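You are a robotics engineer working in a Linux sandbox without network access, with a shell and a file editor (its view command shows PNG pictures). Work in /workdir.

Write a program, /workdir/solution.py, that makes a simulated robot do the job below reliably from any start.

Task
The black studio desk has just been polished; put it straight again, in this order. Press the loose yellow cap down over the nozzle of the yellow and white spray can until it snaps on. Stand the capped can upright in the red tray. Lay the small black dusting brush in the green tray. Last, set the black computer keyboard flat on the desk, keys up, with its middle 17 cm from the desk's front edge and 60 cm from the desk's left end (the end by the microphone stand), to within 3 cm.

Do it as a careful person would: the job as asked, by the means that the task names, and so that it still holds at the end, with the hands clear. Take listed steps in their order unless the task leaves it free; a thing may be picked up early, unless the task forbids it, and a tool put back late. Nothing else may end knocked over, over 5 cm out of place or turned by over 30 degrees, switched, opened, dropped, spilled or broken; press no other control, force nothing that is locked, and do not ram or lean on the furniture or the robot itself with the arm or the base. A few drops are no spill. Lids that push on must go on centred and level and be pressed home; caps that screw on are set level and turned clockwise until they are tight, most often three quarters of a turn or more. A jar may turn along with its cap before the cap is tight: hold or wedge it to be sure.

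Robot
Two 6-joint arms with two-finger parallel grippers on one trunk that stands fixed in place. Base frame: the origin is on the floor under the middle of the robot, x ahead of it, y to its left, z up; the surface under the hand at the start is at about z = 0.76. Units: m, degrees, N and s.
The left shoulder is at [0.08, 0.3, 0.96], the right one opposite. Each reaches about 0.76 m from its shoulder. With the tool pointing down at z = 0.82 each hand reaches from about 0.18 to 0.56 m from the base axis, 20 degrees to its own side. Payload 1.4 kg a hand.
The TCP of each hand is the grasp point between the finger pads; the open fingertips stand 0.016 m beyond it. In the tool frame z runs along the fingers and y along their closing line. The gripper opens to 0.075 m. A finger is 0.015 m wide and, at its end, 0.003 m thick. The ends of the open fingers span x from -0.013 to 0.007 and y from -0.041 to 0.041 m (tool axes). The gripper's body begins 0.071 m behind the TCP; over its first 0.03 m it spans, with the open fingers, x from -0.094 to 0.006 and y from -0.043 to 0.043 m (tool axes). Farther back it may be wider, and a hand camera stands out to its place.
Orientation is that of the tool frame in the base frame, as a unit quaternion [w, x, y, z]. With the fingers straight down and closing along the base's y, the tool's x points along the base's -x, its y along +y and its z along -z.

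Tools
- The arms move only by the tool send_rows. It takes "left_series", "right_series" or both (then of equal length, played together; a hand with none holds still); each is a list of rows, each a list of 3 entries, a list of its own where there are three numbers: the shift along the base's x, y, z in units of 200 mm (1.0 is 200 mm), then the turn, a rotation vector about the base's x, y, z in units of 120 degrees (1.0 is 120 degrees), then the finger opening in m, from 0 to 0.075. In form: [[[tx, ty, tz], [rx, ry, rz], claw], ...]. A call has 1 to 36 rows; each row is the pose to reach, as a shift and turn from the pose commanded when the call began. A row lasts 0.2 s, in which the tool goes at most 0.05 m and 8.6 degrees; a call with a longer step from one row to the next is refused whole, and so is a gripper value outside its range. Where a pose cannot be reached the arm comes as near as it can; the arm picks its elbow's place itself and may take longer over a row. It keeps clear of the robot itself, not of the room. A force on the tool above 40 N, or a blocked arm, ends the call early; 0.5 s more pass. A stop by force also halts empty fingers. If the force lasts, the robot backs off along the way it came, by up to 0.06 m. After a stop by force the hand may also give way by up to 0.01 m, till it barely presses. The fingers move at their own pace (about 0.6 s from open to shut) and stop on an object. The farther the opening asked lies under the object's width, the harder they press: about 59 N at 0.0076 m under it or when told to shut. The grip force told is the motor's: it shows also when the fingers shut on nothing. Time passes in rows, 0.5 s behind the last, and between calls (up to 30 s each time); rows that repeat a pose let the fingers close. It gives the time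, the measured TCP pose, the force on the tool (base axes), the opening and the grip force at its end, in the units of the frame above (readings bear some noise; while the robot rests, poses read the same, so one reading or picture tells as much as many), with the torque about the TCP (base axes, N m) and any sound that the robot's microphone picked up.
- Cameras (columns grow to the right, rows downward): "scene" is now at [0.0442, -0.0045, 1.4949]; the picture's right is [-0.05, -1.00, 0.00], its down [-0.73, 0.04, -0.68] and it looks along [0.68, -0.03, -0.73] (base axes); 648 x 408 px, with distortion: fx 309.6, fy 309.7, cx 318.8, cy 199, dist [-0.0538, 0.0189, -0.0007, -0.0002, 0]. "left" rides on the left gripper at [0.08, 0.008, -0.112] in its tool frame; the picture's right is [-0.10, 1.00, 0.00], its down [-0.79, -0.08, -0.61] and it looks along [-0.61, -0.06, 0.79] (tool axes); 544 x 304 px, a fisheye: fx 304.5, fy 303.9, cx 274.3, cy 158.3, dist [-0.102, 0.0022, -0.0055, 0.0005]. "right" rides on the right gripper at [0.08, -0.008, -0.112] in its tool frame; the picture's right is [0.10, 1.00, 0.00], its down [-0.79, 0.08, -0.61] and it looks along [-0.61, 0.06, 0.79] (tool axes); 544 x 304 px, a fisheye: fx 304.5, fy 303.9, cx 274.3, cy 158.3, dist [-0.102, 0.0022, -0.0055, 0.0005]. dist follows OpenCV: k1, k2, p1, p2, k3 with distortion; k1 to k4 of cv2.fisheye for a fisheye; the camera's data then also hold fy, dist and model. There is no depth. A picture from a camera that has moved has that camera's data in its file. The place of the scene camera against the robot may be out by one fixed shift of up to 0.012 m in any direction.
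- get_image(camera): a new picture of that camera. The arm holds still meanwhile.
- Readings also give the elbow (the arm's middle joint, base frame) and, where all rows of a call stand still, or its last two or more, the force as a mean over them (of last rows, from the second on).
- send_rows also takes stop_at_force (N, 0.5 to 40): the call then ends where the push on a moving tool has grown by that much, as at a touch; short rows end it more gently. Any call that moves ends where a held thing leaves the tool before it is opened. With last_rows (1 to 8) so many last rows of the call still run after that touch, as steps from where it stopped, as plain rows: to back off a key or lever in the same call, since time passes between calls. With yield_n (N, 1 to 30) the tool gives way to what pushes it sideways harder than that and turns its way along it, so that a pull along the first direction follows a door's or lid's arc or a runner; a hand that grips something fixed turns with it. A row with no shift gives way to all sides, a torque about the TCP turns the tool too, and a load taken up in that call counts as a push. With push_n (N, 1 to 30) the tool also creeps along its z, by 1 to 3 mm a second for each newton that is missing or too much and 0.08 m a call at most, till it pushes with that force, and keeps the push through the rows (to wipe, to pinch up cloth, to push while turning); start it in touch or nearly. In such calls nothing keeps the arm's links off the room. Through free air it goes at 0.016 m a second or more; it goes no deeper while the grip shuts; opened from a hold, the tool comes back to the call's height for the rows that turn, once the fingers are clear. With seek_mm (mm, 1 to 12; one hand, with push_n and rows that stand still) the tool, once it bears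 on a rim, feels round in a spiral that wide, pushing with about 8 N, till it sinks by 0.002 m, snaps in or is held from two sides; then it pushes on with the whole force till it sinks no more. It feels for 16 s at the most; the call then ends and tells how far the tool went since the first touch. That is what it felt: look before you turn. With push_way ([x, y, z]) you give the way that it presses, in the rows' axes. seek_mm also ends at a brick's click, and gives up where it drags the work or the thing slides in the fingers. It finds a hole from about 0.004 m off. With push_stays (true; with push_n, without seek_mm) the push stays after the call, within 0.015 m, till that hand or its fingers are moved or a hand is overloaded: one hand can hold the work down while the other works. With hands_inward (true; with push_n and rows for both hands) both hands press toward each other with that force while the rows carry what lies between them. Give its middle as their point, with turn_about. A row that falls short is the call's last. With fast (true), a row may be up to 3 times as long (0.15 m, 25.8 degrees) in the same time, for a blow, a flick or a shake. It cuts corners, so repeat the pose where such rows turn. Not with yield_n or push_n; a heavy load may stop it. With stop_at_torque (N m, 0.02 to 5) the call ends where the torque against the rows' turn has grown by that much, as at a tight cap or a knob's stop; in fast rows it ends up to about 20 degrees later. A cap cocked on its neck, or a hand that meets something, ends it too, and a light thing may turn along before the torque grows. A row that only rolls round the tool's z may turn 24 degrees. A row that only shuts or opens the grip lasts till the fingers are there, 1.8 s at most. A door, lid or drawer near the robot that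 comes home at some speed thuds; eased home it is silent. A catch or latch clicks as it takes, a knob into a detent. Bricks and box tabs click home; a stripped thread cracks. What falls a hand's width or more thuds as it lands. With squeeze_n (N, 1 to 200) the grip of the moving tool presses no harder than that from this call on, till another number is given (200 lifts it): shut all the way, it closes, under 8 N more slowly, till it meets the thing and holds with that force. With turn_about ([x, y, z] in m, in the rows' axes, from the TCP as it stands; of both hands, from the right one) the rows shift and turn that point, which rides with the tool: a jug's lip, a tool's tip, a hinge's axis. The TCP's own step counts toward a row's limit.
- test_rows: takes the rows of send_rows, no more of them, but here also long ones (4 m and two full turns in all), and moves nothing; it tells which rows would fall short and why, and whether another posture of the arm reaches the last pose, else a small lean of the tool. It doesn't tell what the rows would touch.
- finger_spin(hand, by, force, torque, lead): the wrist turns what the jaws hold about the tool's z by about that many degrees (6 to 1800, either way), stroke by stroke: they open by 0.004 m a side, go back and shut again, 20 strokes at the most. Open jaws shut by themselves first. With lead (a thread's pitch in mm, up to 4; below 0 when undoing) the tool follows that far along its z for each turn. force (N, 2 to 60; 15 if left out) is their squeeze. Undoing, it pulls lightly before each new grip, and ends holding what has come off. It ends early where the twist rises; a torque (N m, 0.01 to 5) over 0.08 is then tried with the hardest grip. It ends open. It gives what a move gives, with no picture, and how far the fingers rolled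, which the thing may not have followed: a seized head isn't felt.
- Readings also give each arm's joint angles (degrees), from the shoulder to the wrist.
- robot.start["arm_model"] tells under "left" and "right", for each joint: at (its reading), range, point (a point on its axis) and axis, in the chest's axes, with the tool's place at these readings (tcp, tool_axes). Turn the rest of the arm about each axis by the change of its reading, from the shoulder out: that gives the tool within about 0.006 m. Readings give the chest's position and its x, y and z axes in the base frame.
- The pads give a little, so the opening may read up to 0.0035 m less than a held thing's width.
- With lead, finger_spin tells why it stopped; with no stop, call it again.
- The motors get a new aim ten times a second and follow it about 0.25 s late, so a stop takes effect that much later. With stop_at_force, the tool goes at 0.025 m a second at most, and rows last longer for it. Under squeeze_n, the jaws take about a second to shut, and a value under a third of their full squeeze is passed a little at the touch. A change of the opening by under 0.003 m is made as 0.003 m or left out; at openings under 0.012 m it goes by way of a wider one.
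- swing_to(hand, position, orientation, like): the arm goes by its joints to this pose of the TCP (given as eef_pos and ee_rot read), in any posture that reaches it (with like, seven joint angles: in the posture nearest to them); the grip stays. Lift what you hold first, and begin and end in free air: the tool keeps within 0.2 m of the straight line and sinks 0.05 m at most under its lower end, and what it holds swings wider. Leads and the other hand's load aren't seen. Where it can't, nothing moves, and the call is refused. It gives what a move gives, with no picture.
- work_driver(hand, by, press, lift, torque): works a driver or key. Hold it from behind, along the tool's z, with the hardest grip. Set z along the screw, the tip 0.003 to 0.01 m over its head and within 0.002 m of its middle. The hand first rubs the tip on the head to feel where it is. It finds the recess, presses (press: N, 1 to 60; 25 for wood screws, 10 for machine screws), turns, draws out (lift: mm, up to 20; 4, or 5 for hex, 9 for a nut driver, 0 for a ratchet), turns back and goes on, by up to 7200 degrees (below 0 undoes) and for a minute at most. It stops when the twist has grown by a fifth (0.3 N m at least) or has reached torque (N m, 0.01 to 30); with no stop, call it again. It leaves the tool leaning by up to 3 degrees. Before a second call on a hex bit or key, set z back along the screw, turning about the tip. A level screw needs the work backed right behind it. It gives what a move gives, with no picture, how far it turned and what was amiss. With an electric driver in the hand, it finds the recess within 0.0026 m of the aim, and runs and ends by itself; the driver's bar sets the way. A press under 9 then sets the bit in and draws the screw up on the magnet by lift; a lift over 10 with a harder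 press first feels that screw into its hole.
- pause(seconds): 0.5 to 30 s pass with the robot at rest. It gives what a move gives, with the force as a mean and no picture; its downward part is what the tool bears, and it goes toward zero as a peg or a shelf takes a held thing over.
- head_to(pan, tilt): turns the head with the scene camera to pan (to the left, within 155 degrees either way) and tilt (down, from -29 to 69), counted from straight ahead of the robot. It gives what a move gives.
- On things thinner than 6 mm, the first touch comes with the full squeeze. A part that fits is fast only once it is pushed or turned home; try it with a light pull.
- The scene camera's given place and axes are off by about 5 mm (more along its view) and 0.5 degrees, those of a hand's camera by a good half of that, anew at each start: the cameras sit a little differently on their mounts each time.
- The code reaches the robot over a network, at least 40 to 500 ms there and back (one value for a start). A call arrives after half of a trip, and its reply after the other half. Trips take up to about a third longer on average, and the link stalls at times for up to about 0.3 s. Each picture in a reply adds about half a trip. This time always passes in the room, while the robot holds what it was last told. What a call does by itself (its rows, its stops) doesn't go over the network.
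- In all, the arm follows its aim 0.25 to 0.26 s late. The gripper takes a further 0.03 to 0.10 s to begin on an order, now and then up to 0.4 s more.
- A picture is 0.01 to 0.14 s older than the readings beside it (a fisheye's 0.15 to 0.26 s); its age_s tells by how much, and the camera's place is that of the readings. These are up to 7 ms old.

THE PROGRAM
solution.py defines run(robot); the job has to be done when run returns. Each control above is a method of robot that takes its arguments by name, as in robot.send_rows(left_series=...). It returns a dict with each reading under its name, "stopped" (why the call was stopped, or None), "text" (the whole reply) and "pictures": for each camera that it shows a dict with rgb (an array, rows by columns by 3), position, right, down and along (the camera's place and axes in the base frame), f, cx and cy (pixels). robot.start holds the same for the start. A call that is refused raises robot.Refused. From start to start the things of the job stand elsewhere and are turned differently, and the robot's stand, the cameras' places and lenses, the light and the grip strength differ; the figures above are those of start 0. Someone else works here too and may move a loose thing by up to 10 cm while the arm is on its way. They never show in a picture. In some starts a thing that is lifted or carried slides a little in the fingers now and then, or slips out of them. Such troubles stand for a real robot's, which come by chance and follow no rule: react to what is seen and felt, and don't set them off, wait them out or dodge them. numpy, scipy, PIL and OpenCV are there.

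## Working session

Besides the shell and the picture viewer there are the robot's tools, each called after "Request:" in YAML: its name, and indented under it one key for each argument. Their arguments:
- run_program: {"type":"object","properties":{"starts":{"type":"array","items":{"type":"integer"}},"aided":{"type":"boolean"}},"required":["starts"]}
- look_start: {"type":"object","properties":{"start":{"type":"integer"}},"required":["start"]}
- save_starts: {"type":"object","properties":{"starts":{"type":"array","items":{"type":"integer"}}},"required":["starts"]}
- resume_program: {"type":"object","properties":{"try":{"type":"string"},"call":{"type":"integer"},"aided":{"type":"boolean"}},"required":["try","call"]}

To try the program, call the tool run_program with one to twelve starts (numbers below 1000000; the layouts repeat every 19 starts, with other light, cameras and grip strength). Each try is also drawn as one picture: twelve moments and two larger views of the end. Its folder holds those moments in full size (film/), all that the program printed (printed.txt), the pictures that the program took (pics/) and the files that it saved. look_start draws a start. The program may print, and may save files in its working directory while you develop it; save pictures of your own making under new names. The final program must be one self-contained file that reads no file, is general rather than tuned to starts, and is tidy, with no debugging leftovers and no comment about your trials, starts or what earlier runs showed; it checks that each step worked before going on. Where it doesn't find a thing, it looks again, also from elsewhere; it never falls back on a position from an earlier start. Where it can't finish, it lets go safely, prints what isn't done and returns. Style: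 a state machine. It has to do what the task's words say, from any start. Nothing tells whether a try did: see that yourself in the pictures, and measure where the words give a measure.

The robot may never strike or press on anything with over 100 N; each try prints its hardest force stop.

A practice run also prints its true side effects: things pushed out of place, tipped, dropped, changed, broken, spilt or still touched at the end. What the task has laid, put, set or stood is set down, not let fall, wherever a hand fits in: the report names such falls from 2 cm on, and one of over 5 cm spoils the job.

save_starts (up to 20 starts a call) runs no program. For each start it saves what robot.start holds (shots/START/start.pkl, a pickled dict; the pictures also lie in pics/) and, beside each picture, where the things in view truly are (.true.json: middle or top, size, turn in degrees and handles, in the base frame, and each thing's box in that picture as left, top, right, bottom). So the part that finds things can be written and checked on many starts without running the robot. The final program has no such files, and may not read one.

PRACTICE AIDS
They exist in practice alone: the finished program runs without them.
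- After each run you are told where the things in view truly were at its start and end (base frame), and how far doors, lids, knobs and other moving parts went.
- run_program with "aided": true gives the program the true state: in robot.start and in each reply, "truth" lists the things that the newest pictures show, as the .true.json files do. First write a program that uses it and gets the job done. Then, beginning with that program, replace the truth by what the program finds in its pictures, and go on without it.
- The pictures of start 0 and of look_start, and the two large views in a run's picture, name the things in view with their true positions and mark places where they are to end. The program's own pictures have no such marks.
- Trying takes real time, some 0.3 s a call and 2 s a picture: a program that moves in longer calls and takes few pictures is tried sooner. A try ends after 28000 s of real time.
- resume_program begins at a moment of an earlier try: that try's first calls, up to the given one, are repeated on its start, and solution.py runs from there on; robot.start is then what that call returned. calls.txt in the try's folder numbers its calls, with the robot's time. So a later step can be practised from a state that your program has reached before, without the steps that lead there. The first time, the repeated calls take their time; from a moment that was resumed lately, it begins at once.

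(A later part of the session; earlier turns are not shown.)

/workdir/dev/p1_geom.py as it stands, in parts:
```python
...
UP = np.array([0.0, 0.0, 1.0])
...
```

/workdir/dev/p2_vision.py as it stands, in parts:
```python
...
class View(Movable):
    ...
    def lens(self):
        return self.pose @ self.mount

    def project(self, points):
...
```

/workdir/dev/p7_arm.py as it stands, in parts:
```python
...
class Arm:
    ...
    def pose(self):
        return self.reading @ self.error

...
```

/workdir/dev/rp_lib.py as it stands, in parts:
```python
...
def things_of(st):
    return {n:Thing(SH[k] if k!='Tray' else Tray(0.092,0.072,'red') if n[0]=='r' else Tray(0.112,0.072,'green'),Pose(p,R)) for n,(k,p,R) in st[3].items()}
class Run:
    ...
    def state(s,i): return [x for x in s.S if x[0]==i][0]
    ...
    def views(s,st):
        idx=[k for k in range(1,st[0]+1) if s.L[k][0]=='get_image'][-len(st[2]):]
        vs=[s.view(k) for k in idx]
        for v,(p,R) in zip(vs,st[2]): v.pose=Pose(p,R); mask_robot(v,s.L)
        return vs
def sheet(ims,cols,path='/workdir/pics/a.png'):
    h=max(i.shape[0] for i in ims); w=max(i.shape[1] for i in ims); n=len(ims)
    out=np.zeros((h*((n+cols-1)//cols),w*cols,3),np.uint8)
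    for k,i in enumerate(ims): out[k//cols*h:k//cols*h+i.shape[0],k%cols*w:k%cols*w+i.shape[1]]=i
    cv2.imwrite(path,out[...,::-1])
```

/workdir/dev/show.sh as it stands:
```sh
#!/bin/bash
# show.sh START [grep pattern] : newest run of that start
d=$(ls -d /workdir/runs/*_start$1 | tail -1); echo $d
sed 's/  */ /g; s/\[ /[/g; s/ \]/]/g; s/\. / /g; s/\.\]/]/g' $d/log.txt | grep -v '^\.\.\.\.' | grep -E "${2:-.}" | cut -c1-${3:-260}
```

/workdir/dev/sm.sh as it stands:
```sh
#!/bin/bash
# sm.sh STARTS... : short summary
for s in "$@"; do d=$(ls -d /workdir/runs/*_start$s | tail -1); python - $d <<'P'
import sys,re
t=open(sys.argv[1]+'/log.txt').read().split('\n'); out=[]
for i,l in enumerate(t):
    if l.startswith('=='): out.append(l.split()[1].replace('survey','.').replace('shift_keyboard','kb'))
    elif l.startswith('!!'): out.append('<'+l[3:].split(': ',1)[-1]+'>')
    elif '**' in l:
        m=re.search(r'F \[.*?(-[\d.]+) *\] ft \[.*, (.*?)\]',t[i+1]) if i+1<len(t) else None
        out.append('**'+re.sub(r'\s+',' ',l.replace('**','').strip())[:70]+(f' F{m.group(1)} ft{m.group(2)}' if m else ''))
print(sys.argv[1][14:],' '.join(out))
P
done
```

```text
truly, at the end (base frame, m): furniture polish can middle [0.483, -0.23, 0.86], turned 53.0 degrees; reject tray top [0.48, -0.23, 0.763], turned -90.0 degrees; dusting brush middle [0.43, -0.35, 0.78], turned 180.0 degrees; tested tray top [0.43, -0.35, 0.763], turned 0.0 degrees; computer keyboard middle [0.415, 0.207, 0.768], turned -91.0 degrees; studio desk middle [0.66, -0.622, 0.384], turned -90.0 degrees; microfiber cloth middle [0.368, -0.552, 0.763], its own corners [[0.258, -0.459, 0.763], [0.274, -0.656, 0.763], [0.471, -0.641, 0.766], [0.456, -0.445, 0.763]], 100% lying open; tested tray middle [0.43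, -0.35, 0.772], turned 0.0 degrees; lid middle [0.483, -0.23, 0.953], turned -98.0 degrees; metronome rod middle [0.51, -0.625, 0.877], turned to 0.0 degrees (shut 0.0, open 22.0); metronome middle [0.549, -0.625, 0.86], turned -90.0 degrees; wireless mouse middle [0.57, -0.4, 0.779], turned -90.0 degrees; reject tray middle [0.48, -0.23, 0.772], turned -90.0 degrees; charging plug middle [0.549, -0.253, 0.763], turned -100.0 degrees; control key middle [0.372, 0.407, 0.784], slid to -0.0 (shut 0.0, open 0.004); system key middle [0.371, 0.384, 0.784], slid to -0.0 (shut 0.0, open 0.004)
truly, parts that move: open bracket key slides from 0 (shut) to 4 (open) mm: -0 at the start, -0 to -0 on the way, -0 at the end; quote key slides from 0 (shut) to 4 (open) mm: -0 at the start, -0 to -0 on the way, -0 at the end; p key slides from 0 (shut) to 4 (open) mm: -0 at the start, -0 to -0 on the way, -0 at the end; semicolon key slides from 0 (shut) to 4 (open) mm: -0 at the start, -0 to -0 on the way, -0 at the end; close bracket key slides from 0 (shut) to 4 (open) mm: -0 at the start, -0 to -0 on the way, -0 at the end; minus key slides from 0 (shut) to 4 (open) mm: -0 at the start, -0 to -0 on the way, -0 at the end; equals key slides from 0 (shut) to 4 (open) mm: -0 at the start, -0 to -0 on the way, -0 at the end; slash key slides from 0 (shut) to 4 (open) mm: -0 at the start, -0 to -0 on the way, -0 at the end
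take_brush: the brush is not where it should be
The desk is put straight.

start 81: the program ran to its end; ended at 327 s after 224 calls; force stops 0; side effects: none; picture: runs/039_start81/film.png
truly, at the start (base frame, m): furniture polish can middle [0.489, -0.066, 0.857], turned 153.0 degrees; reject tray top [0.48, -0.18, 0.763], turned -90.0 degrees; dusting brush middle [0.334, -0.142, 0.777], turned -29.0 degrees; tested tray top [0.43, -0.3, 0.763], turned 0.0 degrees; computer keyboard middle [0.406, 0.415, 0.768], turned -91.0 degrees; studio desk middle [0.66, -0.572, 0.384], turned -90.0 degrees; page down key middle [0.413, 0.293, 0.784], slid to -0.0 (shut 0.0, open 0.004); end key middle [0.413, 0.312, 0.784], slid to -0.0 (shut 0.0, open 0.004); up key middle [0.376, 0.313, 0.784], slid to -0.0 (shut 0.0, open 0.004); keypad four key middle [0.394, 0.27, 0.784], slid to -0.0 (shut 0.0, open 0.004); keypad seven key middle [0.413, 0.27, 0.784], slid to -0.0 (shut 0.0, open 0.004); page up key middle [0.432, 0.293, 0.784], slid to -0.0 (shut 0.0, open 0.004); home key middle [0.432, 0.312, 0.784], slid to -0.0 (shut 0.0, open 0.004); delete key middle [0.413, 0.331, 0.784], slid to -0.0 (shut 0.0, open 0.004); keypad one key middle [0.375, 0.27, 0.784], slid to -0.0 (shut 0.0, open 0.004); right key middle [0.357, 0.294, 0.784], slid to -0.0 (shut 0.0, open 0.004)
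truly, at the end (base frame, m): furniture polish can middle [0.481, -0.18, 0.86], turned 154.0 degrees; reject tray top [0.48, -0.18, 0.763], turned -90.0 degrees; dusting brush middle [0.432, -0.301, 0.78], turned -1.0 degrees; tested tray top [0.43, -0.3, 0.763], turned 0.0 degrees; computer keyboard middle [0.406, 0.258, 0.768], turned -89.0 degrees; studio desk middle [0.66, -0.572, 0.384], turned -90.0 degrees; microfiber cloth middle [0.368, -0.502, 0.763], its own corners [[0.258, -0.409, 0.763], [0.274, -0.606, 0.763], [0.471, -0.591, 0.766], [0.456, -0.395, 0.763]], 100% lying open; metronome weight middle [0.51, -0.575, 0.902], slid to 0.04 (shut 0.0, open 0.075); metronome rod middle [0.51, -0.575, 0.877], turned to 0.0 degrees (shut 0.0, open 22.0); tested tray middle [0.43, -0.3, 0.772], turned 0.0 degrees; metronome middle [0.549, -0.575, 0.86], turned -90.0 degrees; lid middle [0.481, -0.18, 0.953], turned -100.0 degrees; wireless mouse middle [0.57, -0.35, 0.779], turned -90.0 degrees; control key middle [0.354, 0.456, 0.784], slid to -0.0 (shut 0.0, open 0.004); system key middle [0.354, 0.432, 0.784], slid to -0.0 (shut 0.0, open 0.004); alt key middle [0.355, 0.409, 0.784], slid to -0.0 (shut 0.0, open 0.004)
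truly, parts that move: page down key slides from 0 (shut) to 4 (open) mm: -0 at the start, -0 to -0 on the way, -0 at the end; end key slides from 0 (shut) to 4 (open) mm: -0 at the start, -0 to -0 on the way, -0 at the end; up key slides from 0 (shut) to 4 (open) mm: -0 at the start, -0 to -0 on the way, -0 at the end; keypad four key slides from 0 (shut) to 4 (open) mm: -0 at the start, -0 to -0 on the way, -0 at the end; keypad seven key slides from 0 (shut) to 4 (open) mm: -0 at the start, -0 to -0 on the way, -0 at the end; page up key slides from 0 (shut) to 4 (open) mm: -0 at the start, -0 to -0 on the way, -0 at the end; home key slides from 0 (shut) to 4 (open) mm: -0 at the start, -0 to -0 on the way, -0 at the end; delete key slides from 0 (shut) to 4 (open) mm: -0 at the start, -0 to -0 on the way, -0 at the end
The desk is put straight.

start 82: the program ran to its end; ended at 380 s after 299 calls; force stops 0; side effects: none; picture: runs/039_start82/film.png
truly, at the start (base frame, m): furniture polish can middle [0.503, -0.048, 0.857], turned -139.0 degrees; reject tray top [0.48, -0.18, 0.763], turned -90.0 degrees; dusting brush middle [0.316, -0.153, 0.777], turned 160.0 degrees; tested tray top [0.43, -0.3, 0.763], turned 0.0 degrees; computer keyboard middle [0.319, 0.378, 0.768], turned -91.0 degrees; studio desk middle [0.66, -0.572, 0.384], turned -90.0 degrees; print key middle [0.37, 0.293, 0.784], slid to -0.0 (shut 0.0, open 0.004); f twelve key middle [0.37, 0.317, 0.784], slid to -0.0 (shut 0.0, open 0.004); scroll key middle [0.37, 0.274, 0.784], slid to -0.0 (shut 0.0, open 0.004); f eleven key middle [0.37, 0.335, 0.784], slid to -0.0 (shut 0.0, open 0.004); pause key middle [0.369, 0.256, 0.784], slid to -0.0 (shut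 0.0, open 0.004); insert key middle [0.345, 0.293, 0.784], slid to -0.0 (shut 0.0, open 0.004); home key middle [0.345, 0.275, 0.784], slid to -0.0 (shut 0.0, open 0.004); backspace key middle [0.346, 0.326, 0.784], slid to -0.0 (shut 0.0, open 0.004); f ten key middle [0.371, 0.354, 0.784], slid to -0.0 (shut 0.0, open 0.004); page up key middle [0.345, 0.256, 0.784], slid to -0.0 (shut 0.0, open 0.004)
truly, at the end (base frame, m): furniture polish can middle [0.481, -0.181, 0.86], turned -137.0 degrees; reject tray top [0.48, -0.18, 0.763], turned -90.0 degrees; dusting brush middle [0.433, -0.301, 0.78], turned 179.0 degrees; tested tray top [0.43, -0.3, 0.763], turned 0.0 degrees; computer keyboard middle [0.418, 0.257, 0.768], turned -89.0 degrees; studio desk middle [0.66, -0.572, 0.384], turned -90.0 degrees; microfiber cloth middle [0.368, -0.502, 0.763], its own corners [[0.258, -0.409, 0.763], [0.274, -0.606, 0.763], [0.471, -0.591, 0.766], [0.456, -0.395, 0.763]], 100% lying open; metronome weight middle [0.51, -0.575, 0.902], slid to 0.04 (shut 0.0, open 0.075); metronome rod middle [0.51, -0.575, 0.877], turned to 0.0 degrees (shut 0.0, open 22.0); tested tray middle [0.43, -0.3, 0.772], turned 0.0 degrees; metronome middle [0.549, -0.575, 0.86], turned -90.0 degrees; lid middle [0.481, -0.181, 0.953], turned -93.0 degrees; wireless mouse middle [0.57, -0.35, 0.779], turned -90.0 degrees; metronome winding key middle [0.56, -0.646, 0.79], turned to 0.0 degrees (shut 0.0, open 360.0); reject tray middle [0.48, -0.18, 0.772], turned -90.0 degrees; control key middle [0.368, 0.455, 0.784], slid to -0.0 (shut 0.0, open 0.004)
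truly, parts that move: print key slides from 0 (shut) to 4 (open) mm: -0 at the start, -0 to -0 on the way, -0 at the end; f twelve key slides from 0 (shut) to 4 (open) mm: -0 at the start, -0 to -0 on the way, -0 at the end; scroll key slides from 0 (shut) to 4 (open) mm: -0 at the start, -0 to -0 on the way, -0 at the end; f eleven key slides from 0 (shut) to 4 (open) mm: -0 at the start, -0 to -0 on the way, -0 at the end; pause key slides from 0 (shut) to 4 (open) mm: -0 at the start, -0 to -0 on the way, -0 at the end; insert key slides from 0 (shut) to 4 (open) mm: -0 at the start, -0 to -0 on the way, -0 at the end; home key slides from 0 (shut) to 4 (open) mm: -0 at the start, -0 to -0 on the way, -0 at the end; backspace key slides from 0 (shut) to 4 (open) mm: -0 at the start, -0 to -0 on the way, -0 at the end
shift_keyboard: the left arm was hindered: stopped in row 2 (left hand): the arm was blocked (hand on something outside); the commanded pose is now the measured one
The desk is put straight.

start 83: the program ran to its end; ended at 291 s after 223 calls; force stops 0; side effects: none; picture: runs/039_start83/film.png
truly, at the start (base frame, m): furniture polish can middle [0.551, -0.072, 0.857], turned 21.0 degrees; reject tray top [0.58, -0.23, 0.763], turned -90.0 degrees; dusting brush middle [0.423, -0.168, 0.777], turned -172.0 degrees; tested tray top [0.53, -0.35, 0.763], turned 0.0 degrees; computer keyboard middle [0.534, 0.359, 0.768], turned -91.0 degrees; studio desk middle [0.76, -0.622, 0.384], turned -90.0 degrees; right control key middle [0.486, 0.301, 0.784], slid to -0.0 (shut 0.0, open 0.004); menu key middle [0.486, 0.325, 0.784], slid to -0.0 (shut 0.0, open 0.004); left key middle [0.485, 0.276, 0.784], slid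 to -0.0 (shut 0.0, open 0.004); function key middle [0.486, 0.348, 0.784], slid to -0.0 (shut 0.0, open 0.004); down key middle [0.485, 0.257, 0.784], slid to -0.0 (shut 0.0, open 0.004); right shift key middle [0.505, 0.315, 0.784], slid to -0.0 (shut 0.0, open 0.004); right key middle [0.485, 0.238, 0.784], slid to -0.0 (shut 0.0, open 0.004); right alt key middle [0.487, 0.371, 0.784], slid to -0.0 (shut 0.0, open 0.004); up key middle [0.504, 0.257, 0.784], slid to -0.0 (shut 0.0, open 0.004); slash key middle [0.505, 0.35, 0.784], slid to -0.0 (shut 0.0, open 0.004)
truly, at the end (base frame, m): furniture polish can middle [0.581, -0.233, 0.86], turned 21.0 degrees; reject tray top [0.58, -0.23, 0.763], turned -90.0 degrees; dusting brush middle [0.53, -0.35, 0.78], turned -180.0 degrees; tested tray top [0.53, -0.35, 0.763], turned 0.0 degrees; computer keyboard middle [0.532, 0.205, 0.768], turned -89.0 degrees; studio desk middle [0.76, -0.622, 0.384], turned -90.0 degrees; microfiber cloth middle [0.468, -0.552, 0.763], its own corners [[0.358, -0.459, 0.763], [0.374, -0.656, 0.763], [0.571, -0.641, 0.766], [0.556, -0.445, 0.763]], 100% lying open; tested tray middle [0.53, -0.35, 0.772], turned 0.0 degrees; metronome weight middle [0.61, -0.625, 0.902], slid to 0.04 (shut 0.0, open 0.075); lid middle [0.581, -0.233, 0.953], turned -115.0 degrees; metronome rod middle [0.61, -0.625, 0.877], turned to 0.0 degrees (shut 0.0, open 22.0); metronome middle [0.649, -0.625, 0.86], turned -90.0 degrees; reject tray middle [0.58, -0.23, 0.772], turned -90.0 degrees; wireless mouse middle [0.67, -0.4, 0.779], turned -90.0 degrees
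truly, parts that move: right control key slides from 0 (shut) to 4 (open) mm: -0 at the start, -0 to -0 on the way, -0 at the end; menu key slides from 0 (shut) to 4 (open) mm: -0 at the start, -0 to -0 on the way, -0 at the end; left key slides from 0 (shut) to 4 (open) mm: -0 at the start, -0 to -0 on the way, -0 at the end; function key slides from 0 (shut) to 4 (open) mm: -0 at the start, -0 to -0 on the way, -0 at the end; down key slides from 0 (shut) to 4 (open) mm: -0 at the start, -0 to -0 on the way, -0 at the end; right shift key slides from 0 (shut) to 4 (open) mm: -0 at the start, -0 to -0 on the way, -0 at the end; right key slides from 0 (shut) to 4 (open) mm: -0 at the start, -0 to -0 on the way, -0 at the end; right alt key slides from 0 (shut) to 4 (open) mm: -0 at the start, -0 to -0 on the way, -0 at the end
The desk is put straight.

start 84: the program ran to its end; ended at 322 s after 275 calls; force stops 0; side effects: polish aerosol tipped; polish aerosol on the floor; picture: runs/039_start84/film.png
truly, at the start (base frame, m): furniture polish can middle [0.467, -0.065, 0.857], turned 86.0 degrees; reject tray top [0.48, -0.18, 0.763], turned -90.0 degrees; dusting brush middle [0.309, -0.257, 0.777], turned -137.0 degrees; tested tray top [0.43, -0.3, 0.763], turned 0.0 degrees; computer keyboard middle [0.394, 0.339, 0.768], turned -91.0 degrees; studio desk middle [0.66, -0.572, 0.384], turned -90.0 degrees; close bracket key middle [0.402, 0.306, 0.784], slid to -0.0 (shut 0.0, open 0.004); enter key middle [0.383, 0.29, 0.784], slid to -0.0 (shut 0.0, open 0.004); backslash key middle [0.402, 0.283, 0.784], slid to -0.0 (shut 0.0, open 0.004); backspace key middle [0.421, 0.287, 0.784], slid to -0.0 (shut 0.0, open 0.004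); quote key middle [0.384, 0.32, 0.784], slid to -0.0 (shut 0.0, open 0.004); open bracket key middle [0.402, 0.325, 0.784], slid to -0.0 (shut 0.0, open 0.004); equals key middle [0.421, 0.315, 0.784], slid to -0.0 (shut 0.0, open 0.004); right shift key middle [0.365, 0.295, 0.784], slid to -0.0 (shut 0.0, open 0.004); semicolon key middle [0.384, 0.339, 0.784], slid to -0.0 (shut 0.0, open 0.004); delete key middle [0.401, 0.255, 0.784], slid to -0.0 (shut 0.0, open 0.004)
truly, at the end (base frame, m): furniture polish can middle [0.274, -0.433, 0.035], turned 175.0 degrees; reject tray top [0.48, -0.18, 0.763], turned -90.0 degrees; dusting brush middle [0.312, -0.274, 0.777], turned -146.0 degrees; tested tray top [0.43, -0.3, 0.763], turned 0.0 degrees; computer keyboard middle [0.394, 0.339, 0.768], turned -91.0 degrees; studio desk middle [0.66, -0.572, 0.384], turned -90.0 degrees; microfiber cloth middle [0.368, -0.502, 0.763], its own corners [[0.258, -0.409, 0.763], [0.274, -0.606, 0.763], [0.471, -0.591, 0.766], [0.456, -0.395, 0.763]], 100% lying open; metronome weight middle [0.51, -0.575, 0.902], slid to 0.04 (shut 0.0, open 0.075); metronome rod middle [0.51, -0.575, 0.877], turned to 0.0 degrees (shut 0.0, open 22.0); tested tray middle [0.43, -0.3, 0.772], turned 0.0 degrees; metronome middle [0.549, -0.575, 0.86], turned -90.0 degrees; wireless mouse middle [0.57, -0.35, 0.779], turned -90.0 degrees; lid middle [0.385, -0.162, 0.786], turned -30.0 degrees; control key middle [0.349, 0.538, 0.784], slid to -0.0 (shut 0.0, open 0.004); system key middle [0.349, 0.515, 0.784], slid to -0.0 (shut 0.0, open 0.004); alt key middle [0.349, 0.492, 0.784], slid to -0.0 (shut 0.0, open 0.004)
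truly, parts that move: close bracket key slides from 0 (shut) to 4 (open) mm: -0 at the start, -0 to -0 on the way, -0 at the end; enter key slides from 0 (shut) to 4 (open) mm: -0 at the start, -0 to -0 on the way, -0 at the end; backslash key slides from 0 (shut) to 4 (open) mm: -0 at the start, -0 to -0 on the way, -0 at the end; backspace key slides from 0 (shut) to 4 (open) mm: -0 at the start, -0 to -0 on the way, -0 at the end; quote key slides from 0 (shut) to 4 (open) mm: -0 at the start, -0 to -0 on the way, -0 at the end; open bracket key slides from 0 (shut) to 4 (open) mm: -0 at the start, -0 to -0 on the way, -0 at the end; equals key slides from 0 (shut) to 4 (open) mm: -0 at the start, -0 to -0 on the way, -0 at the end; right shift key slides from 0 (shut) to 4 (open) mm: -0 at the start, -0 to -0 on the way, -0 at the end
bring_cap: the right arm was hindered: stopped in row 6 (right hand): the held thing left the tool; the commanded pose is now the measured one
bring_cap: the cap is not where it should be
seat_cap: the cap is not where it should be
bring_cap: the can is not to be seen
take_cap: the can is not to be seen
take_cap: the can is not to be seen
take_cap: the can is not to be seen
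take_cap: the can is not to be seen
take_cap: the can is not to be seen
Not done: cap not pressed on; can not in the red tray; brush not in the green tray; keyboard not in its place

start 85: the program ran to its end; ended at 304 s after 262 calls; force stops 0; side effects: none; picture: runs/039_start85/film.png
truly, at the start (base frame, m): furniture polish can middle [0.554, -0.055, 0.857], turned 60.0 degrees; reject tray top [0.53, -0.18, 0.763], turned -90.0 degrees; dusting brush middle [0.404, -0.182, 0.777], turned -52.0 degrees; tested tray top [0.48, -0.3, 0.763], turned 0.0 degrees; computer keyboard middle [0.367, 0.354, 0.768], turned -91.0 degrees; studio desk middle [0.71, -0.572, 0.384], turned -90.0 degrees; backspace key middle [0.394, 0.302, 0.784], slid to -0.0 (shut 0.0, open 0.004); backslash key middle [0.375, 0.298, 0.784], slid to -0.0 (shut 0.0, open 0.004); f twelve key middle [0.418, 0.293, 0.784], slid to -0.0 (shut 0.0, open 0.004); f eleven key middle [0.418, 0.311, 0.784], slid to -0.0 (shut 0.0, open 0.004); equals key middle [0.394, 0.33, 0.784], slid to -0.0 (shut 0.0, open 0.004); close bracket key middle [0.375, 0.321, 0.784], slid to -0.0 (shut 0.0, open 0.004); insert key middle [0.393, 0.269, 0.784], slid to -0.0 (shut 0.0, open 0.004); f ten key middle [0.419, 0.33, 0.784], slid to -0.0 (shut 0.0, open 0.004); print key middle [0.418, 0.269, 0.784], slid to -0.0 (shut 0.0, open 0.004); delete key middle [0.374, 0.27, 0.784], slid to -0.0 (shut 0.0, open 0.004)
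truly, at the end (base frame, m): furniture polish can middle [0.529, -0.18, 0.86], turned 62.0 degrees; reject tray top [0.53, -0.18, 0.763], turned -90.0 degrees; dusting brush middle [0.481, -0.299, 0.78], turned 0.0 degrees; tested tray top [0.48, -0.3, 0.763], turned 0.0 degrees; computer keyboard middle [0.471, 0.249, 0.768], turned -87.0 degrees; studio desk middle [0.71, -0.572, 0.384], turned -90.0 degrees; microfiber cloth middle [0.418, -0.502, 0.763], its own corners [[0.308, -0.409, 0.763], [0.324, -0.606, 0.763], [0.521, -0.591, 0.766], [0.506, -0.395, 0.763]], 100% lying open; metronome weight middle [0.56, -0.575, 0.902], slid to 0.04 (shut 0.0, open 0.075); metronome rod middle [0.56, -0.575, 0.877], turned to 0.0 degrees (shut 0.0, open 22.0); tested tray middle [0.48, -0.3, 0.772], turned 0.0 degrees; lid middle [0.529, -0.18, 0.953], turned -98.0 degrees; metronome middle [0.599, -0.575, 0.86], turned -90.0 degrees; wireless mouse middle [0.62, -0.35, 0.779], turned -90.0 degrees; reject tray middle [0.53, -0.18, 0.772], turned -90.0 degrees; metronome winding key middle [0.61, -0.646, 0.79], turned to 0.0 degrees (shut 0.0, open 360.0); control key middle [0.415, 0.446, 0.784], slid to -0.0 (shut 0.0, open 0.004)
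truly, parts that move: backspace key slides from 0 (shut) to 4 (open) mm: -0 at the start, -0 to -0 on the way, -0 at the end; backslash key slides from 0 (shut) to 4 (open) mm: -0 at the start, -0 to -0 on the way, -0 at the end; f twelve key slides from 0 (shut) to 4 (open) mm: -0 at the start, -0 to -0 on the way, -0 at the end; f eleven key slides from 0 (shut) to 4 (open) mm: -0 at the start, -0 to -0 on the way, -0 at the end; equals key slides from 0 (shut) to 4 (open) mm: -0 at the start, -0 to -0 on the way, -0 at the end; close bracket key slides from 0 (shut) to 4 (open) mm: -0 at the start, -0 to -0 on the way, -0 at the end; insert key slides from 0 (shut) to 4 (open) mm: -0 at the start, -0 to -0 on the way, -0 at the end; f ten key slides from 0 (shut) to 4 (open) mm: -0 at the start, -0 to -0 on the way, -0 at the end
The desk is put straight.

start 86: the program ran to its end; ended at 424 s after 295 calls; force stops 0; side effects: none; picture: runs/039_start86/film.png
truly, at the start (base frame, m): furniture polish can middle [0.433, -0.151, 0.857], turned -131.0 degrees; reject tray top [0.53, -0.18, 0.763], turned -90.0 degrees; dusting brush middle [0.352, -0.282, 0.777], turned -157.0 degrees; tested tray top [0.48, -0.3, 0.763], turned 0.0 degrees; computer keyboard middle [0.355, 0.22, 0.768], turned -91.0 degrees; studio desk middle [0.71, -0.572, 0.384], turned -90.0 degrees; f five key middle [0.408, 0.299, 0.784], slid to -0.0 (shut 0.0, open 0.004); six key middle [0.384, 0.308, 0.784], slid to -0.0 (shut 0.0, open 0.004); seven key middle [0.383, 0.29, 0.784], slid to -0.0 (shut 0.0, open 0.004); f six key middle [0.408, 0.28, 0.784], slid to -0.0 (shut 0.0, open 0.004); f four key middle [0.408, 0.327, 0.784], slid to -0.0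 (shut 0.0, open 0.004); five key middle [0.384, 0.327, 0.784], slid to -0.0 (shut 0.0, open 0.004); eight key middle [0.383, 0.271, 0.784], slid to -0.0 (shut 0.0, open 0.004); y key middle [0.365, 0.299, 0.784], slid to -0.0 (shut 0.0, open 0.004); t key middle [0.365, 0.318, 0.784], slid to -0.0 (shut 0.0, open 0.004); u key middle [0.364, 0.281, 0.784], slid to -0.0 (shut 0.0, open 0.004)
truly, at the end (base frame, m): furniture polish can middle [0.536, -0.18, 0.86], turned -113.0 degrees; reject tray top [0.53, -0.18, 0.763], turned -90.0 degrees; dusting brush middle [0.481, -0.301, 0.78], turned 180.0 degrees; tested tray top [0.48, -0.3, 0.763], turned 0.0 degrees; computer keyboard middle [0.471, 0.249, 0.768], turned -91.0 degrees; studio desk middle [0.71, -0.572, 0.384], turned -90.0 degrees; microfiber cloth middle [0.418, -0.502, 0.763], its own corners [[0.308, -0.409, 0.763], [0.324, -0.606, 0.763], [0.521, -0.591, 0.766], [0.506, -0.395, 0.763]], 100% lying open; metronome rod middle [0.56, -0.575, 0.877], turned to 0.0 degrees (shut 0.0, open 22.0); tested tray middle [0.48, -0.3, 0.772], turned 0.0 degrees; lid middle [0.536, -0.18, 0.953], turned -117.0 degrees; metronome middle [0.599, -0.575, 0.86], turned -90.0 degrees; wireless mouse middle [0.62, -0.35, 0.779], turned -90.0 degrees; reject tray middle [0.53, -0.18, 0.772], turned -90.0 degrees; metronome winding key middle [0.61, -0.646, 0.79], turned to 0.0 degrees (shut 0.0, open 360.0); control key middle [0.427, 0.448, 0.784], slid to -0.0 (shut 0.0, open 0.004); charging plug middle [0.599, -0.203, 0.763], turned -100.0 degrees
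truly, parts that move: f five key slides from 0 (shut) to 4 (open) mm: -0 at the start, -0 to -0 on the way, -0 at the end; six key slides from 0 (shut) to 4 (open) mm: -0 at the start, -0 to -0 on the way, -0 at the end; seven key slides from 0 (shut) to 4 (open) mm: -0 at the start, -0 to -0 on the way, -0 at the end; f six key slides from 0 (shut) to 4 (open) mm: -0 at the start, -0 to -0 on the way, -0 at the end; f four key slides from 0 (shut) to 4 (open) mm: -0 at the start, -0 to -0 on the way, -0 at the end; five key slides from 0 (shut) to 4 (open) mm: -0 at the start, -0 to -0 on the way, -0 at the end; eight key slides from 0 (shut) to 4 (open) mm: -0 at the start, -0 to -0 on the way, -0 at the end; y key slides from 0 (shut) to 4 (open) mm: -0 at the start, -0 to -0 on the way, -0 at the end
stand_can: the red tray is not where it should be
shift_keyboard: no clear way to the keyboard
The desk is put straight.

start 87: the program ran to its end; ended at 331 s after 256 calls; force stops 0; side effects: none; picture: runs/039_start87/film.png
truly, at the start (base frame, m): furniture polish can middle [0.492, -0.075, 0.857], turned -122.0 degrees; reject tray top [0.53, -0.23, 0.763], turned -90.0 degrees; dusting brush middle [0.379, -0.218, 0.777], turned 117.0 degrees; tested tray top [0.48, -0.35, 0.763], turned 0.0 degrees; computer keyboard middle [0.392, 0.298, 0.768], turned -91.0 degrees; studio desk middle [0.71, -0.622, 0.384], turned -90.0 degrees; p key middle [0.401, 0.303, 0.784], slid to -0.0 (shut 0.0, open 0.004); semicolon key middle [0.382, 0.298, 0.784], slid to -0.0 (shut 0.0, open 0.004); o key middle [0.401, 0.321, 0.784], slid to -0.0 (shut 0.0, open 0.004); l key middle [0.382, 0.317, 0.784], slid to -0.0 (shut 0.0, open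 0.004); open bracket key middle [0.4, 0.284, 0.784], slid to -0.0 (shut 0.0, open 0.004); zero key middle [0.419, 0.312, 0.784], slid to -0.0 (shut 0.0, open 0.004); minus key middle [0.419, 0.293, 0.784], slid to -0.0 (shut 0.0, open 0.004); quote key middle [0.382, 0.279, 0.784], slid to -0.0 (shut 0.0, open 0.004); period key middle [0.363, 0.308, 0.784], slid to -0.0 (shut 0.0, open 0.004); k key middle [0.382, 0.336, 0.784], slid to -0.0 (shut 0.0, open 0.004)
truly, at the end (base frame, m): furniture polish can middle [0.533, -0.231, 0.86], turned -129.0 degrees; reject tray top [0.53, -0.23, 0.763], turned -90.0 degrees; dusting brush middle [0.481, -0.35, 0.78], turned -180.0 degrees; tested tray top [0.48, -0.35, 0.763], turned 0.0 degrees; computer keyboard middle [0.467, 0.209, 0.768], turned -89.0 degrees; studio desk middle [0.71, -0.622, 0.384], turned -90.0 degrees; microfiber cloth middle [0.418, -0.552, 0.763], its own corners [[0.308, -0.459, 0.763], [0.324, -0.656, 0.763], [0.521, -0.641, 0.766], [0.506, -0.445, 0.763]], 100% lying open; tested tray middle [0.48, -0.35, 0.772], turned 0.0 degrees; lid middle [0.533, -0.231, 0.953], turned -99.0 degrees; metronome rod middle [0.56, -0.625, 0.877], turned to 0.0 degrees (shut 0.0, open 22.0); metronome middle [0.599, -0.625, 0.86], turned -90.0 degrees; wireless mouse middle [0.62, -0.4, 0.779], turned -90.0 degrees; reject tray middle [0.53, -0.23, 0.772], turned -90.0 degrees; charging plug middle [0.599, -0.253, 0.763], turned -100.0 degrees
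truly, parts that move: p key slides from 0 (shut) to 4 (open) mm: -0 at the start, -0 to -0 on the way, -0 at the end; semicolon key slides from 0 (shut) to 4 (open) mm: -0 at the start, -0 to -0 on the way, -0 at the end; o key slides from 0 (shut) to 4 (open) mm: -0 at the start, -0 to -0 on the way, -0 at the end; l key slides from 0 (shut) to 4 (open) mm: -0 at the start, -0 to -0 on the way, -0 at the end; open bracket key slides from 0 (shut) to 4 (open) mm: -0 at the start, -0 to -0 on the way, -0 at the end; zero key slides from 0 (shut) to 4 (open) mm: -0 at the start, -0 to -0 on the way, -0 at the end; minus key slides from 0 (shut) to 4 (open) mm: -0 at the start, -0 to -0 on the way, -0 at the end; quote key slides from 0 (shut) to 4 (open) mm: -0 at the start, -0 to -0 on the way, -0 at the end
The desk is put straight.

start 88: the program ran to its end; ended at 363 s after 252 calls; force stops 0; side effects: none; picture: runs/039_start88/film.png
truly, at the start (base frame, m): furniture polish can middle [0.503, 0.024, 0.857], turned -138.0 degrees; reject tray top [0.53, -0.13, 0.763], turned -90.0 degrees; dusting brush middle [0.382, -0.099, 0.777], turned -132.0 degrees; tested tray top [0.48, -0.25, 0.763], turned 0.0 degrees; computer keyboard middle [0.369, 0.373, 0.768], turned -91.0 degrees; studio desk middle [0.71, -0.522, 0.384], turned -90.0 degrees; insert key middle [0.395, 0.288, 0.784], slid to -0.0 (shut 0.0, open 0.004); backspace key middle [0.396, 0.321, 0.784], slid to -0.0 (shut 0.0, open 0.004); delete key middle [0.376, 0.289, 0.784], slid to -0.0 (shut 0.0, open 0.004); print key middle [0.42, 0.288, 0.784], slid to -0.0 (shut 0.0, open 0.004); f twelve key middle [0.42, 0.312, 0.784], slid to -0.0 (shut 0.0, open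 0.004); backslash key middle [0.377, 0.317, 0.784], slid to -0.0 (shut 0.0, open 0.004); home key middle [0.395, 0.27, 0.784], slid to -0.0 (shut 0.0, open 0.004); end key middle [0.376, 0.27, 0.784], slid to -0.0 (shut 0.0, open 0.004); scroll key middle [0.42, 0.269, 0.784], slid to -0.0 (shut 0.0, open 0.004); f eleven key middle [0.42, 0.33, 0.784], slid to -0.0 (shut 0.0, open 0.004)
truly, at the end (base frame, m): furniture polish can middle [0.53, -0.133, 0.86], turned -137.0 degrees; reject tray top [0.53, -0.13, 0.763], turned -90.0 degrees; dusting brush middle [0.482, -0.251, 0.78], turned -180.0 degrees; tested tray top [0.48, -0.25, 0.763], turned 0.0 degrees; computer keyboard middle [0.478, 0.317, 0.768], turned -89.0 degrees; studio desk middle [0.71, -0.522, 0.384], turned -90.0 degrees; microfiber cloth middle [0.418, -0.452, 0.763], its own corners [[0.308, -0.359, 0.763], [0.324, -0.556, 0.763], [0.521, -0.541, 0.766], [0.506, -0.345, 0.763]], 100% lying open; metronome weight middle [0.56, -0.525, 0.902], slid to 0.04 (shut 0.0, open 0.075); metronome rod middle [0.56, -0.525, 0.877], turned to 0.0 degrees (shut 0.0, open 22.0); metronome middle [0.599, -0.525, 0.86], turned -90.0 degrees; tested tray middle [0.48, -0.25, 0.772], turned 0.0 degrees; lid middle [0.53, -0.133, 0.953], turned -110.0 degrees; metronome winding key middle [0.61, -0.596, 0.79], turned to 0.0 degrees (shut 0.0, open 360.0); wireless mouse middle [0.62, -0.3, 0.779], turned -90.0 degrees; control key middle [0.428, 0.515, 0.784], slid to -0.0 (shut 0.0, open 0.004); system key middle [0.428, 0.491, 0.784], slid to -0.0 (shut 0.0, open 0.004)
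truly, parts that move: insert key slides from 0 (shut) to 4 (open) mm: -0 at the start, -0 to -0 on the way, -0 at the end; backspace key slides from 0 (shut) to 4 (open) mm: -0 at the start, -0 to -0 on the way, -0 at the end; delete key slides from 0 (shut) to 4 (open) mm: -0 at the start, -0 to -0 on the way, -0 at the end; print key slides from 0 (shut) to 4 (open) mm: -0 at the start, -0 to -0 on the way, -0 at the end; f twelve key slides from 0 (shut) to 4 (open) mm: -0 at the start, -0 to -0 on the way, -0 at the end; backslash key slides from 0 (shut) to 4 (open) mm: -0 at the start, -0 to -0 on the way, -0 at the end; home key slides from 0 (shut) to 4 (open) mm: -0 at the start, -0 to -0 on the way, -0 at the end; end key slides from 0 (shut) to 4 (open) mm: -0 at the start, -0 to -0 on the way, -0 at the end
The desk is put straight.
```

```bash
cd /workdir/dev; ./sm.sh 82 84 86; ./show.sh 84 '.' 230 | awk '/== take_cap/{f++} f>=2' | sed -E 's/ (red|gre|bru)[?!]? \[[^]]*\] [0-9./]+//g' | head -75
```

```text
039_start82 . take_cap fetch_can put_down . take_cap bring_cap seat_cap press_cap **99 ['heard: snap'] F-20. ft17.9 lift_can stand_can . take_brush lay_brush . kb . kb **254 stopped in row 2 (left hand): the arm was blocked (hand on somethi <the left arm was hindered: stopped in row 2 (left hand): the arm was blocked (hand on something outside); the commanded pose is now the measured one> back_off . kb . finish <The desk is put straight.>
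039_start84 . take_cap fetch_can put_down . take_cap bring_cap **75 stopped in row 6 (right hand): the held thing left the tool; the co <the right arm was hindered: stopped in row 6 (right hand): the held thing left the tool; the commanded pose is now the measured one> back_off . take_cap bring_cap <the cap is not where it should be> back_off . bring_cap seat_cap <the cap is not where it should be> back_off **127 ['heard: thud'] . **129 ['heard: thud, thud'] bring_cap <the can is not to be seen> back_off put_down . take_cap <the can is not to be seen> back_off . take_cap <the can is not to be seen> back_off . take_cap <the can is not to be seen> back_off . take_cap <the can is not to be seen> back_off . take_cap <the can is not to be seen> back_off . give_up <cap not pressed on; can not in the red tray; brush not in the green tray; keyboard not in its place>
039_start86 . take_cap fetch_can put_down . take_cap bring_cap seat_cap press_cap **95 ['heard: snap'] F-16. ft13.4 lift_can stand_can <the red tray is not where it should be> back_off . stand_can . take_brush lay_brush . kb <no clear way to the keyboard> back_off . kb . kb . finish <The desk is put straight.>
== take_cap 56 t 63.9
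 58 r [333 -59 847] miss [2.6 -1.2 3.9 -0 -0.4 0.3] w75.0
 L 61 err [-0.8 -10.9 3.9 1.3 3.4 0.2] can [398 -179 760] 1.0/1.0 cap [351 -46 760] 1.0/1.0 
 62 r [334 -62 854] miss [-0.3 0.5 1.8 0.2 -0.4 -0.1] w75.0
 63 r [342 -54 816] miss [2.1 1.8 1.7 0.3 -0.2 -0.1] w75.0
 64 r [345 -52 817] miss [-1.2 -0.2 0.7 0 0.1 -0.1] w75.0
 L 66 err [0.2 -10.5 3.6 1.8 3.1 0.2] can [399 -179 760] 0.0/0.9 cap [351 -45 760] 0.9/1.0 
 67 r [351 -46 791] miss [-0.2 0.6 -1 -0.1 0 0] w75.0
 L 69 err [-0.1 -10 4.2 1.9 3.1 0] can [399 -179 760] 0.0/1.0 cap [351 -45 760] 1.0/1.0 
 71 r [352 -43 830] miss [-0.9 -1 -1 -0.2 0.2 -0.1] w51.5
 L 73 err [1.1 -10.6 4.2 1.9 3.2 0] can [399 -179 760] 0.0/1.0 cap [350 -44 799] 1.0/1.0 tilt 0.9 inhand [11.1 1 29.4]
== bring_cap 74 t 84.9
 ** 75 stopped in row 6 (right hand): the held thing left the tool; the commanded pose is now the measured one ['heard: thud']
 76 r [296 -92 968] miss [0 0 0 0 0 0] w0.0
!! bring_cap: the right arm was hindered: stopped in row 6 (right hand): the held thing left the tool; the commanded pose is now the measured one
== back_off 77 t 89.9
 77 r [296 -92 967] miss [-0.2 0 1 0.1 0 0] w0.0
 79 r [280 -105 1026] miss [-0.3 0 -1.3 -0.3 0.3 -0.2] w74.7
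== survey 80 t 94.5
 81 r [320 -450 1001] miss [-0.4 -0.1 -1 0.3 -0.4 0.1] w74.7
 S {'keyboard': (390, 342, 0), 'desk': (246, 855, 0), 'can': (398, -179, 143), 'cap': (440, 63, -167), 'red tray': (485, -174, -89), 'green tray': (432, -293, -1), 'brush': (309, -252, 42)} off [0.0277 -0.0862] spare -0.0788 -0.11
== take_cap 86 t 102.6
 88 r [428 43 847] miss [2 -0.4 3.7 0.2 -0.3 -0] w74.7
 L 90 err [4.4 -12.4 6 2.3 3.9 -0.1] cap [440 63 760] 0.7/0.6 
 91 r [429 42 848] miss [1.4 1.7 1 0.4 -0.2 -0] w74.7
 92 r [437 53 818] miss [-2.3 1.3 -0.3 -0.3 0.2 0] w74.7
 93 r [436 55 819] miss [-1 -0.9 -1.1 -0.1 -0.1 -0.1] w74.7
 L 95 err [5.1 -14.4 6.2 2.3 3.8 -0.1] cap [439 64 760] 0.8/0.5 
 96 r [438 64 790] miss [1.7 0.1 -0.7 0.1 -0.2 0.2] w74.7
 L 98 err [5.2 -15.4 5.2 2.8 3.7 -0.4] cap [439 65 760] 0.8/0.7 
 100 r [441 62 829] miss [-0.6 0.8 1.1 0 0.1 -0.2] w51.2
 L 102 err [5.4 -13 4.5 2.1 3.5 -0.1] cap [440 67 799] 0.9/0.5 tilt 6.8 inhand [6.8 -0.5 30.5]
== bring_cap 103 t 125.5
 104 r [338 -187 999] miss [0.7 -0.9 1 -0 -0 -0.3] w51.2
 L 106 err [-1.5 -3.7 5.5 1.2 2.6 -0.8] can [398 -178 760] 1.0/1.0 cap? [344 -177 970] 0.6/0.4 tilt 1.2 inhand [6.8 -0.5 30.5]
!! bring_cap: the cap is not where it should be
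== back_off 107 t 131.3
 107 r [342 -177 1020] miss [1 -0.2 0.3 0.2 -0.5 -0.1] w51.2
== survey 108 t 133.1
 109 r [321 -452 1010] miss [-1.4 2.1 0 0.3 0.3 0.3] w51.2
 S {'cap': (321, -452, -30), 'keyboard': (390, 342, 0), 'desk': (246, 855, 0), 'can': (399, -178, 165), 'red tray': (485, -174, -88), 'green tray': (432, -293, -1), 'brush': (309, -251, 42)} off [0.0278 -0.0867] spare -0.0785 -0.1
== bring_cap 114 t 141.0
 115 r [344 -208 999] miss [1.5 -0.2 1 -0 -0.2 0.4] w51.2
 L 117 err [0.2 -6.1 4.7 -0.3 2.3 0] cap [343 -211 973] 0.8/0.4 tilt 1.6 can [399 -179 760] 1.0/1.0 inhand [7.4 -1.5 26]
 118 r [401 -177 997] miss [-1.1 0.2 -1.2 -0.2 0.1 -0.3] w51.2
 L 120 err [-2.1 -4.8 2.6 0.1 2.4 0.6] cap [398 -178 978] 0.9/0.4 tilt 1.2 can [399 -179 760] 1.0/0.7 inhand [9.1 -1.4 21.2]
 121 r [407 -175 987] miss [-4.3 -0.9 -24.3 -1.2 3.4 0.2] w51.2
 122 r [413 -171 987] miss [-10.4 -4.9 -23.4 -2 5.4 -0.1] w51.2
 123 r [413 -171 984] miss [-10 -4.8 -20.5 -2 4.6 -0.2] w51.2
 124 r [402 -176 964] miss [1.1 0.3 -1.1 0.1 -0.2 0.1] w51.2
== seat_cap 125 t 154.5
 L 126 err [-0.1 -2.3 4.3 -1.4 3.5 -0.1] cap? [372 -186 911] 0.6/0.0 tilt 9.2 can? [399 -180 760] 0.5/0.5 inhand [9.1 -1.4 21.2]
!! seat_cap: the cap is not where it should be
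== back_off 127 t 154.5
 ** 127 ['heard: thud']
 127 r [381 -183 970] miss [18 8.2 32.2 2.9 -7.7 0.1] w50.8
== survey 128 t 156.7
 ** 129 ['heard: thud, thud']
 129 r [321 -451 1004] miss [3 -1.2 -2.7 -0.1 -0.4 -0.7] w50.8
 S {'cap': (317, -449, -29), 'keyboard': (390, 342, 0), 'desk': (246, 855, 0), 'red tray': (487, -175, -89), 'green tray': (432, -293, 0), 'brush': (313, -269, 34)} off [0.0278 -0.0868] spare -1.0000 -0.1120
== bring_cap 134 t 165.1
!! bring_cap: the can is not to be seen
== back_off 134 t 165.1
 134 r [322 -450 1017] miss [-1.1 -0.7 2.7 -0.5 -0.8 0.4] w50.8
== put_down 135 t 169.1
 136 r [372 -162 817] miss [0.7 -0.3 0.5 0 0.1 0.4] w50.8
 137 r [373 -163 814] miss [-0.6 0.2 -1 -0 0.3 -0.3] w50.8
 138 r [373 -163 808] miss [-0.3 0.6 -0.2 0.2 0.1 0.2] w50.8
 139 r [373 -162 804] miss [-0.7 -0.6 -0.5 -0 0 0] w50.8
 140 r [372 -163 799] miss [0.3 0.5 0.1 -0.1 0 -0.2] w50.8
 141 r [372 -163 793] miss [0.7 0.2 0.8 0.1 -0.2 -0.3] w50.8
 142 r [372 -162 789] miss [0.2 -0.3 0.6 -0.1 0 0.3] w50.8
 143 r [372 -163 784] miss [0.4 -0 0.6 0 -0.3 0] w50.8
 144 r [366 -165 775] miss [6.1 2.6 6 0.5 -1.2 0.1] F [-0 -0 -3] w50.8
 145 r [366 -165 775] miss [0 0 0 0 -0 -0] w50.8
```

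```bash
cd /workdir/dev && cat > t91.py <<'E'
from rp_lib import *
R=Run(sys.argv[1]); name=sys.argv[2]; ims=[]
for i in map(int,sys.argv[3:]):
    st=R.state(i); T=things_of(st); c=T[name].pose.p+0.026*UP
    for v in R.views(st):
        u=v.project(c); im=v.rgb.astype(np.uint8)
        h=int(0.055*v.K[0,0]/np.linalg.norm(c-v.lens.p)); x0,y0=int(u[0])-h,int(u[1])-h
        pad=cv2.copyMakeBorder(im,400,400,400,400,cv2.BORDER_CONSTANT)
        if not(-300<x0<900 and -300<y0<600): continue
        ims.append(cv2.resize(pad[y0+400:y0+400+2*h,x0+400:x0+400+2*h],(220,220),interpolation=cv2.INTER_CUBIC))
sheet(ims,4)
E
python t91.py 039_start84 cap 61 69 90 95 102 120
```

```text
(no output)
```

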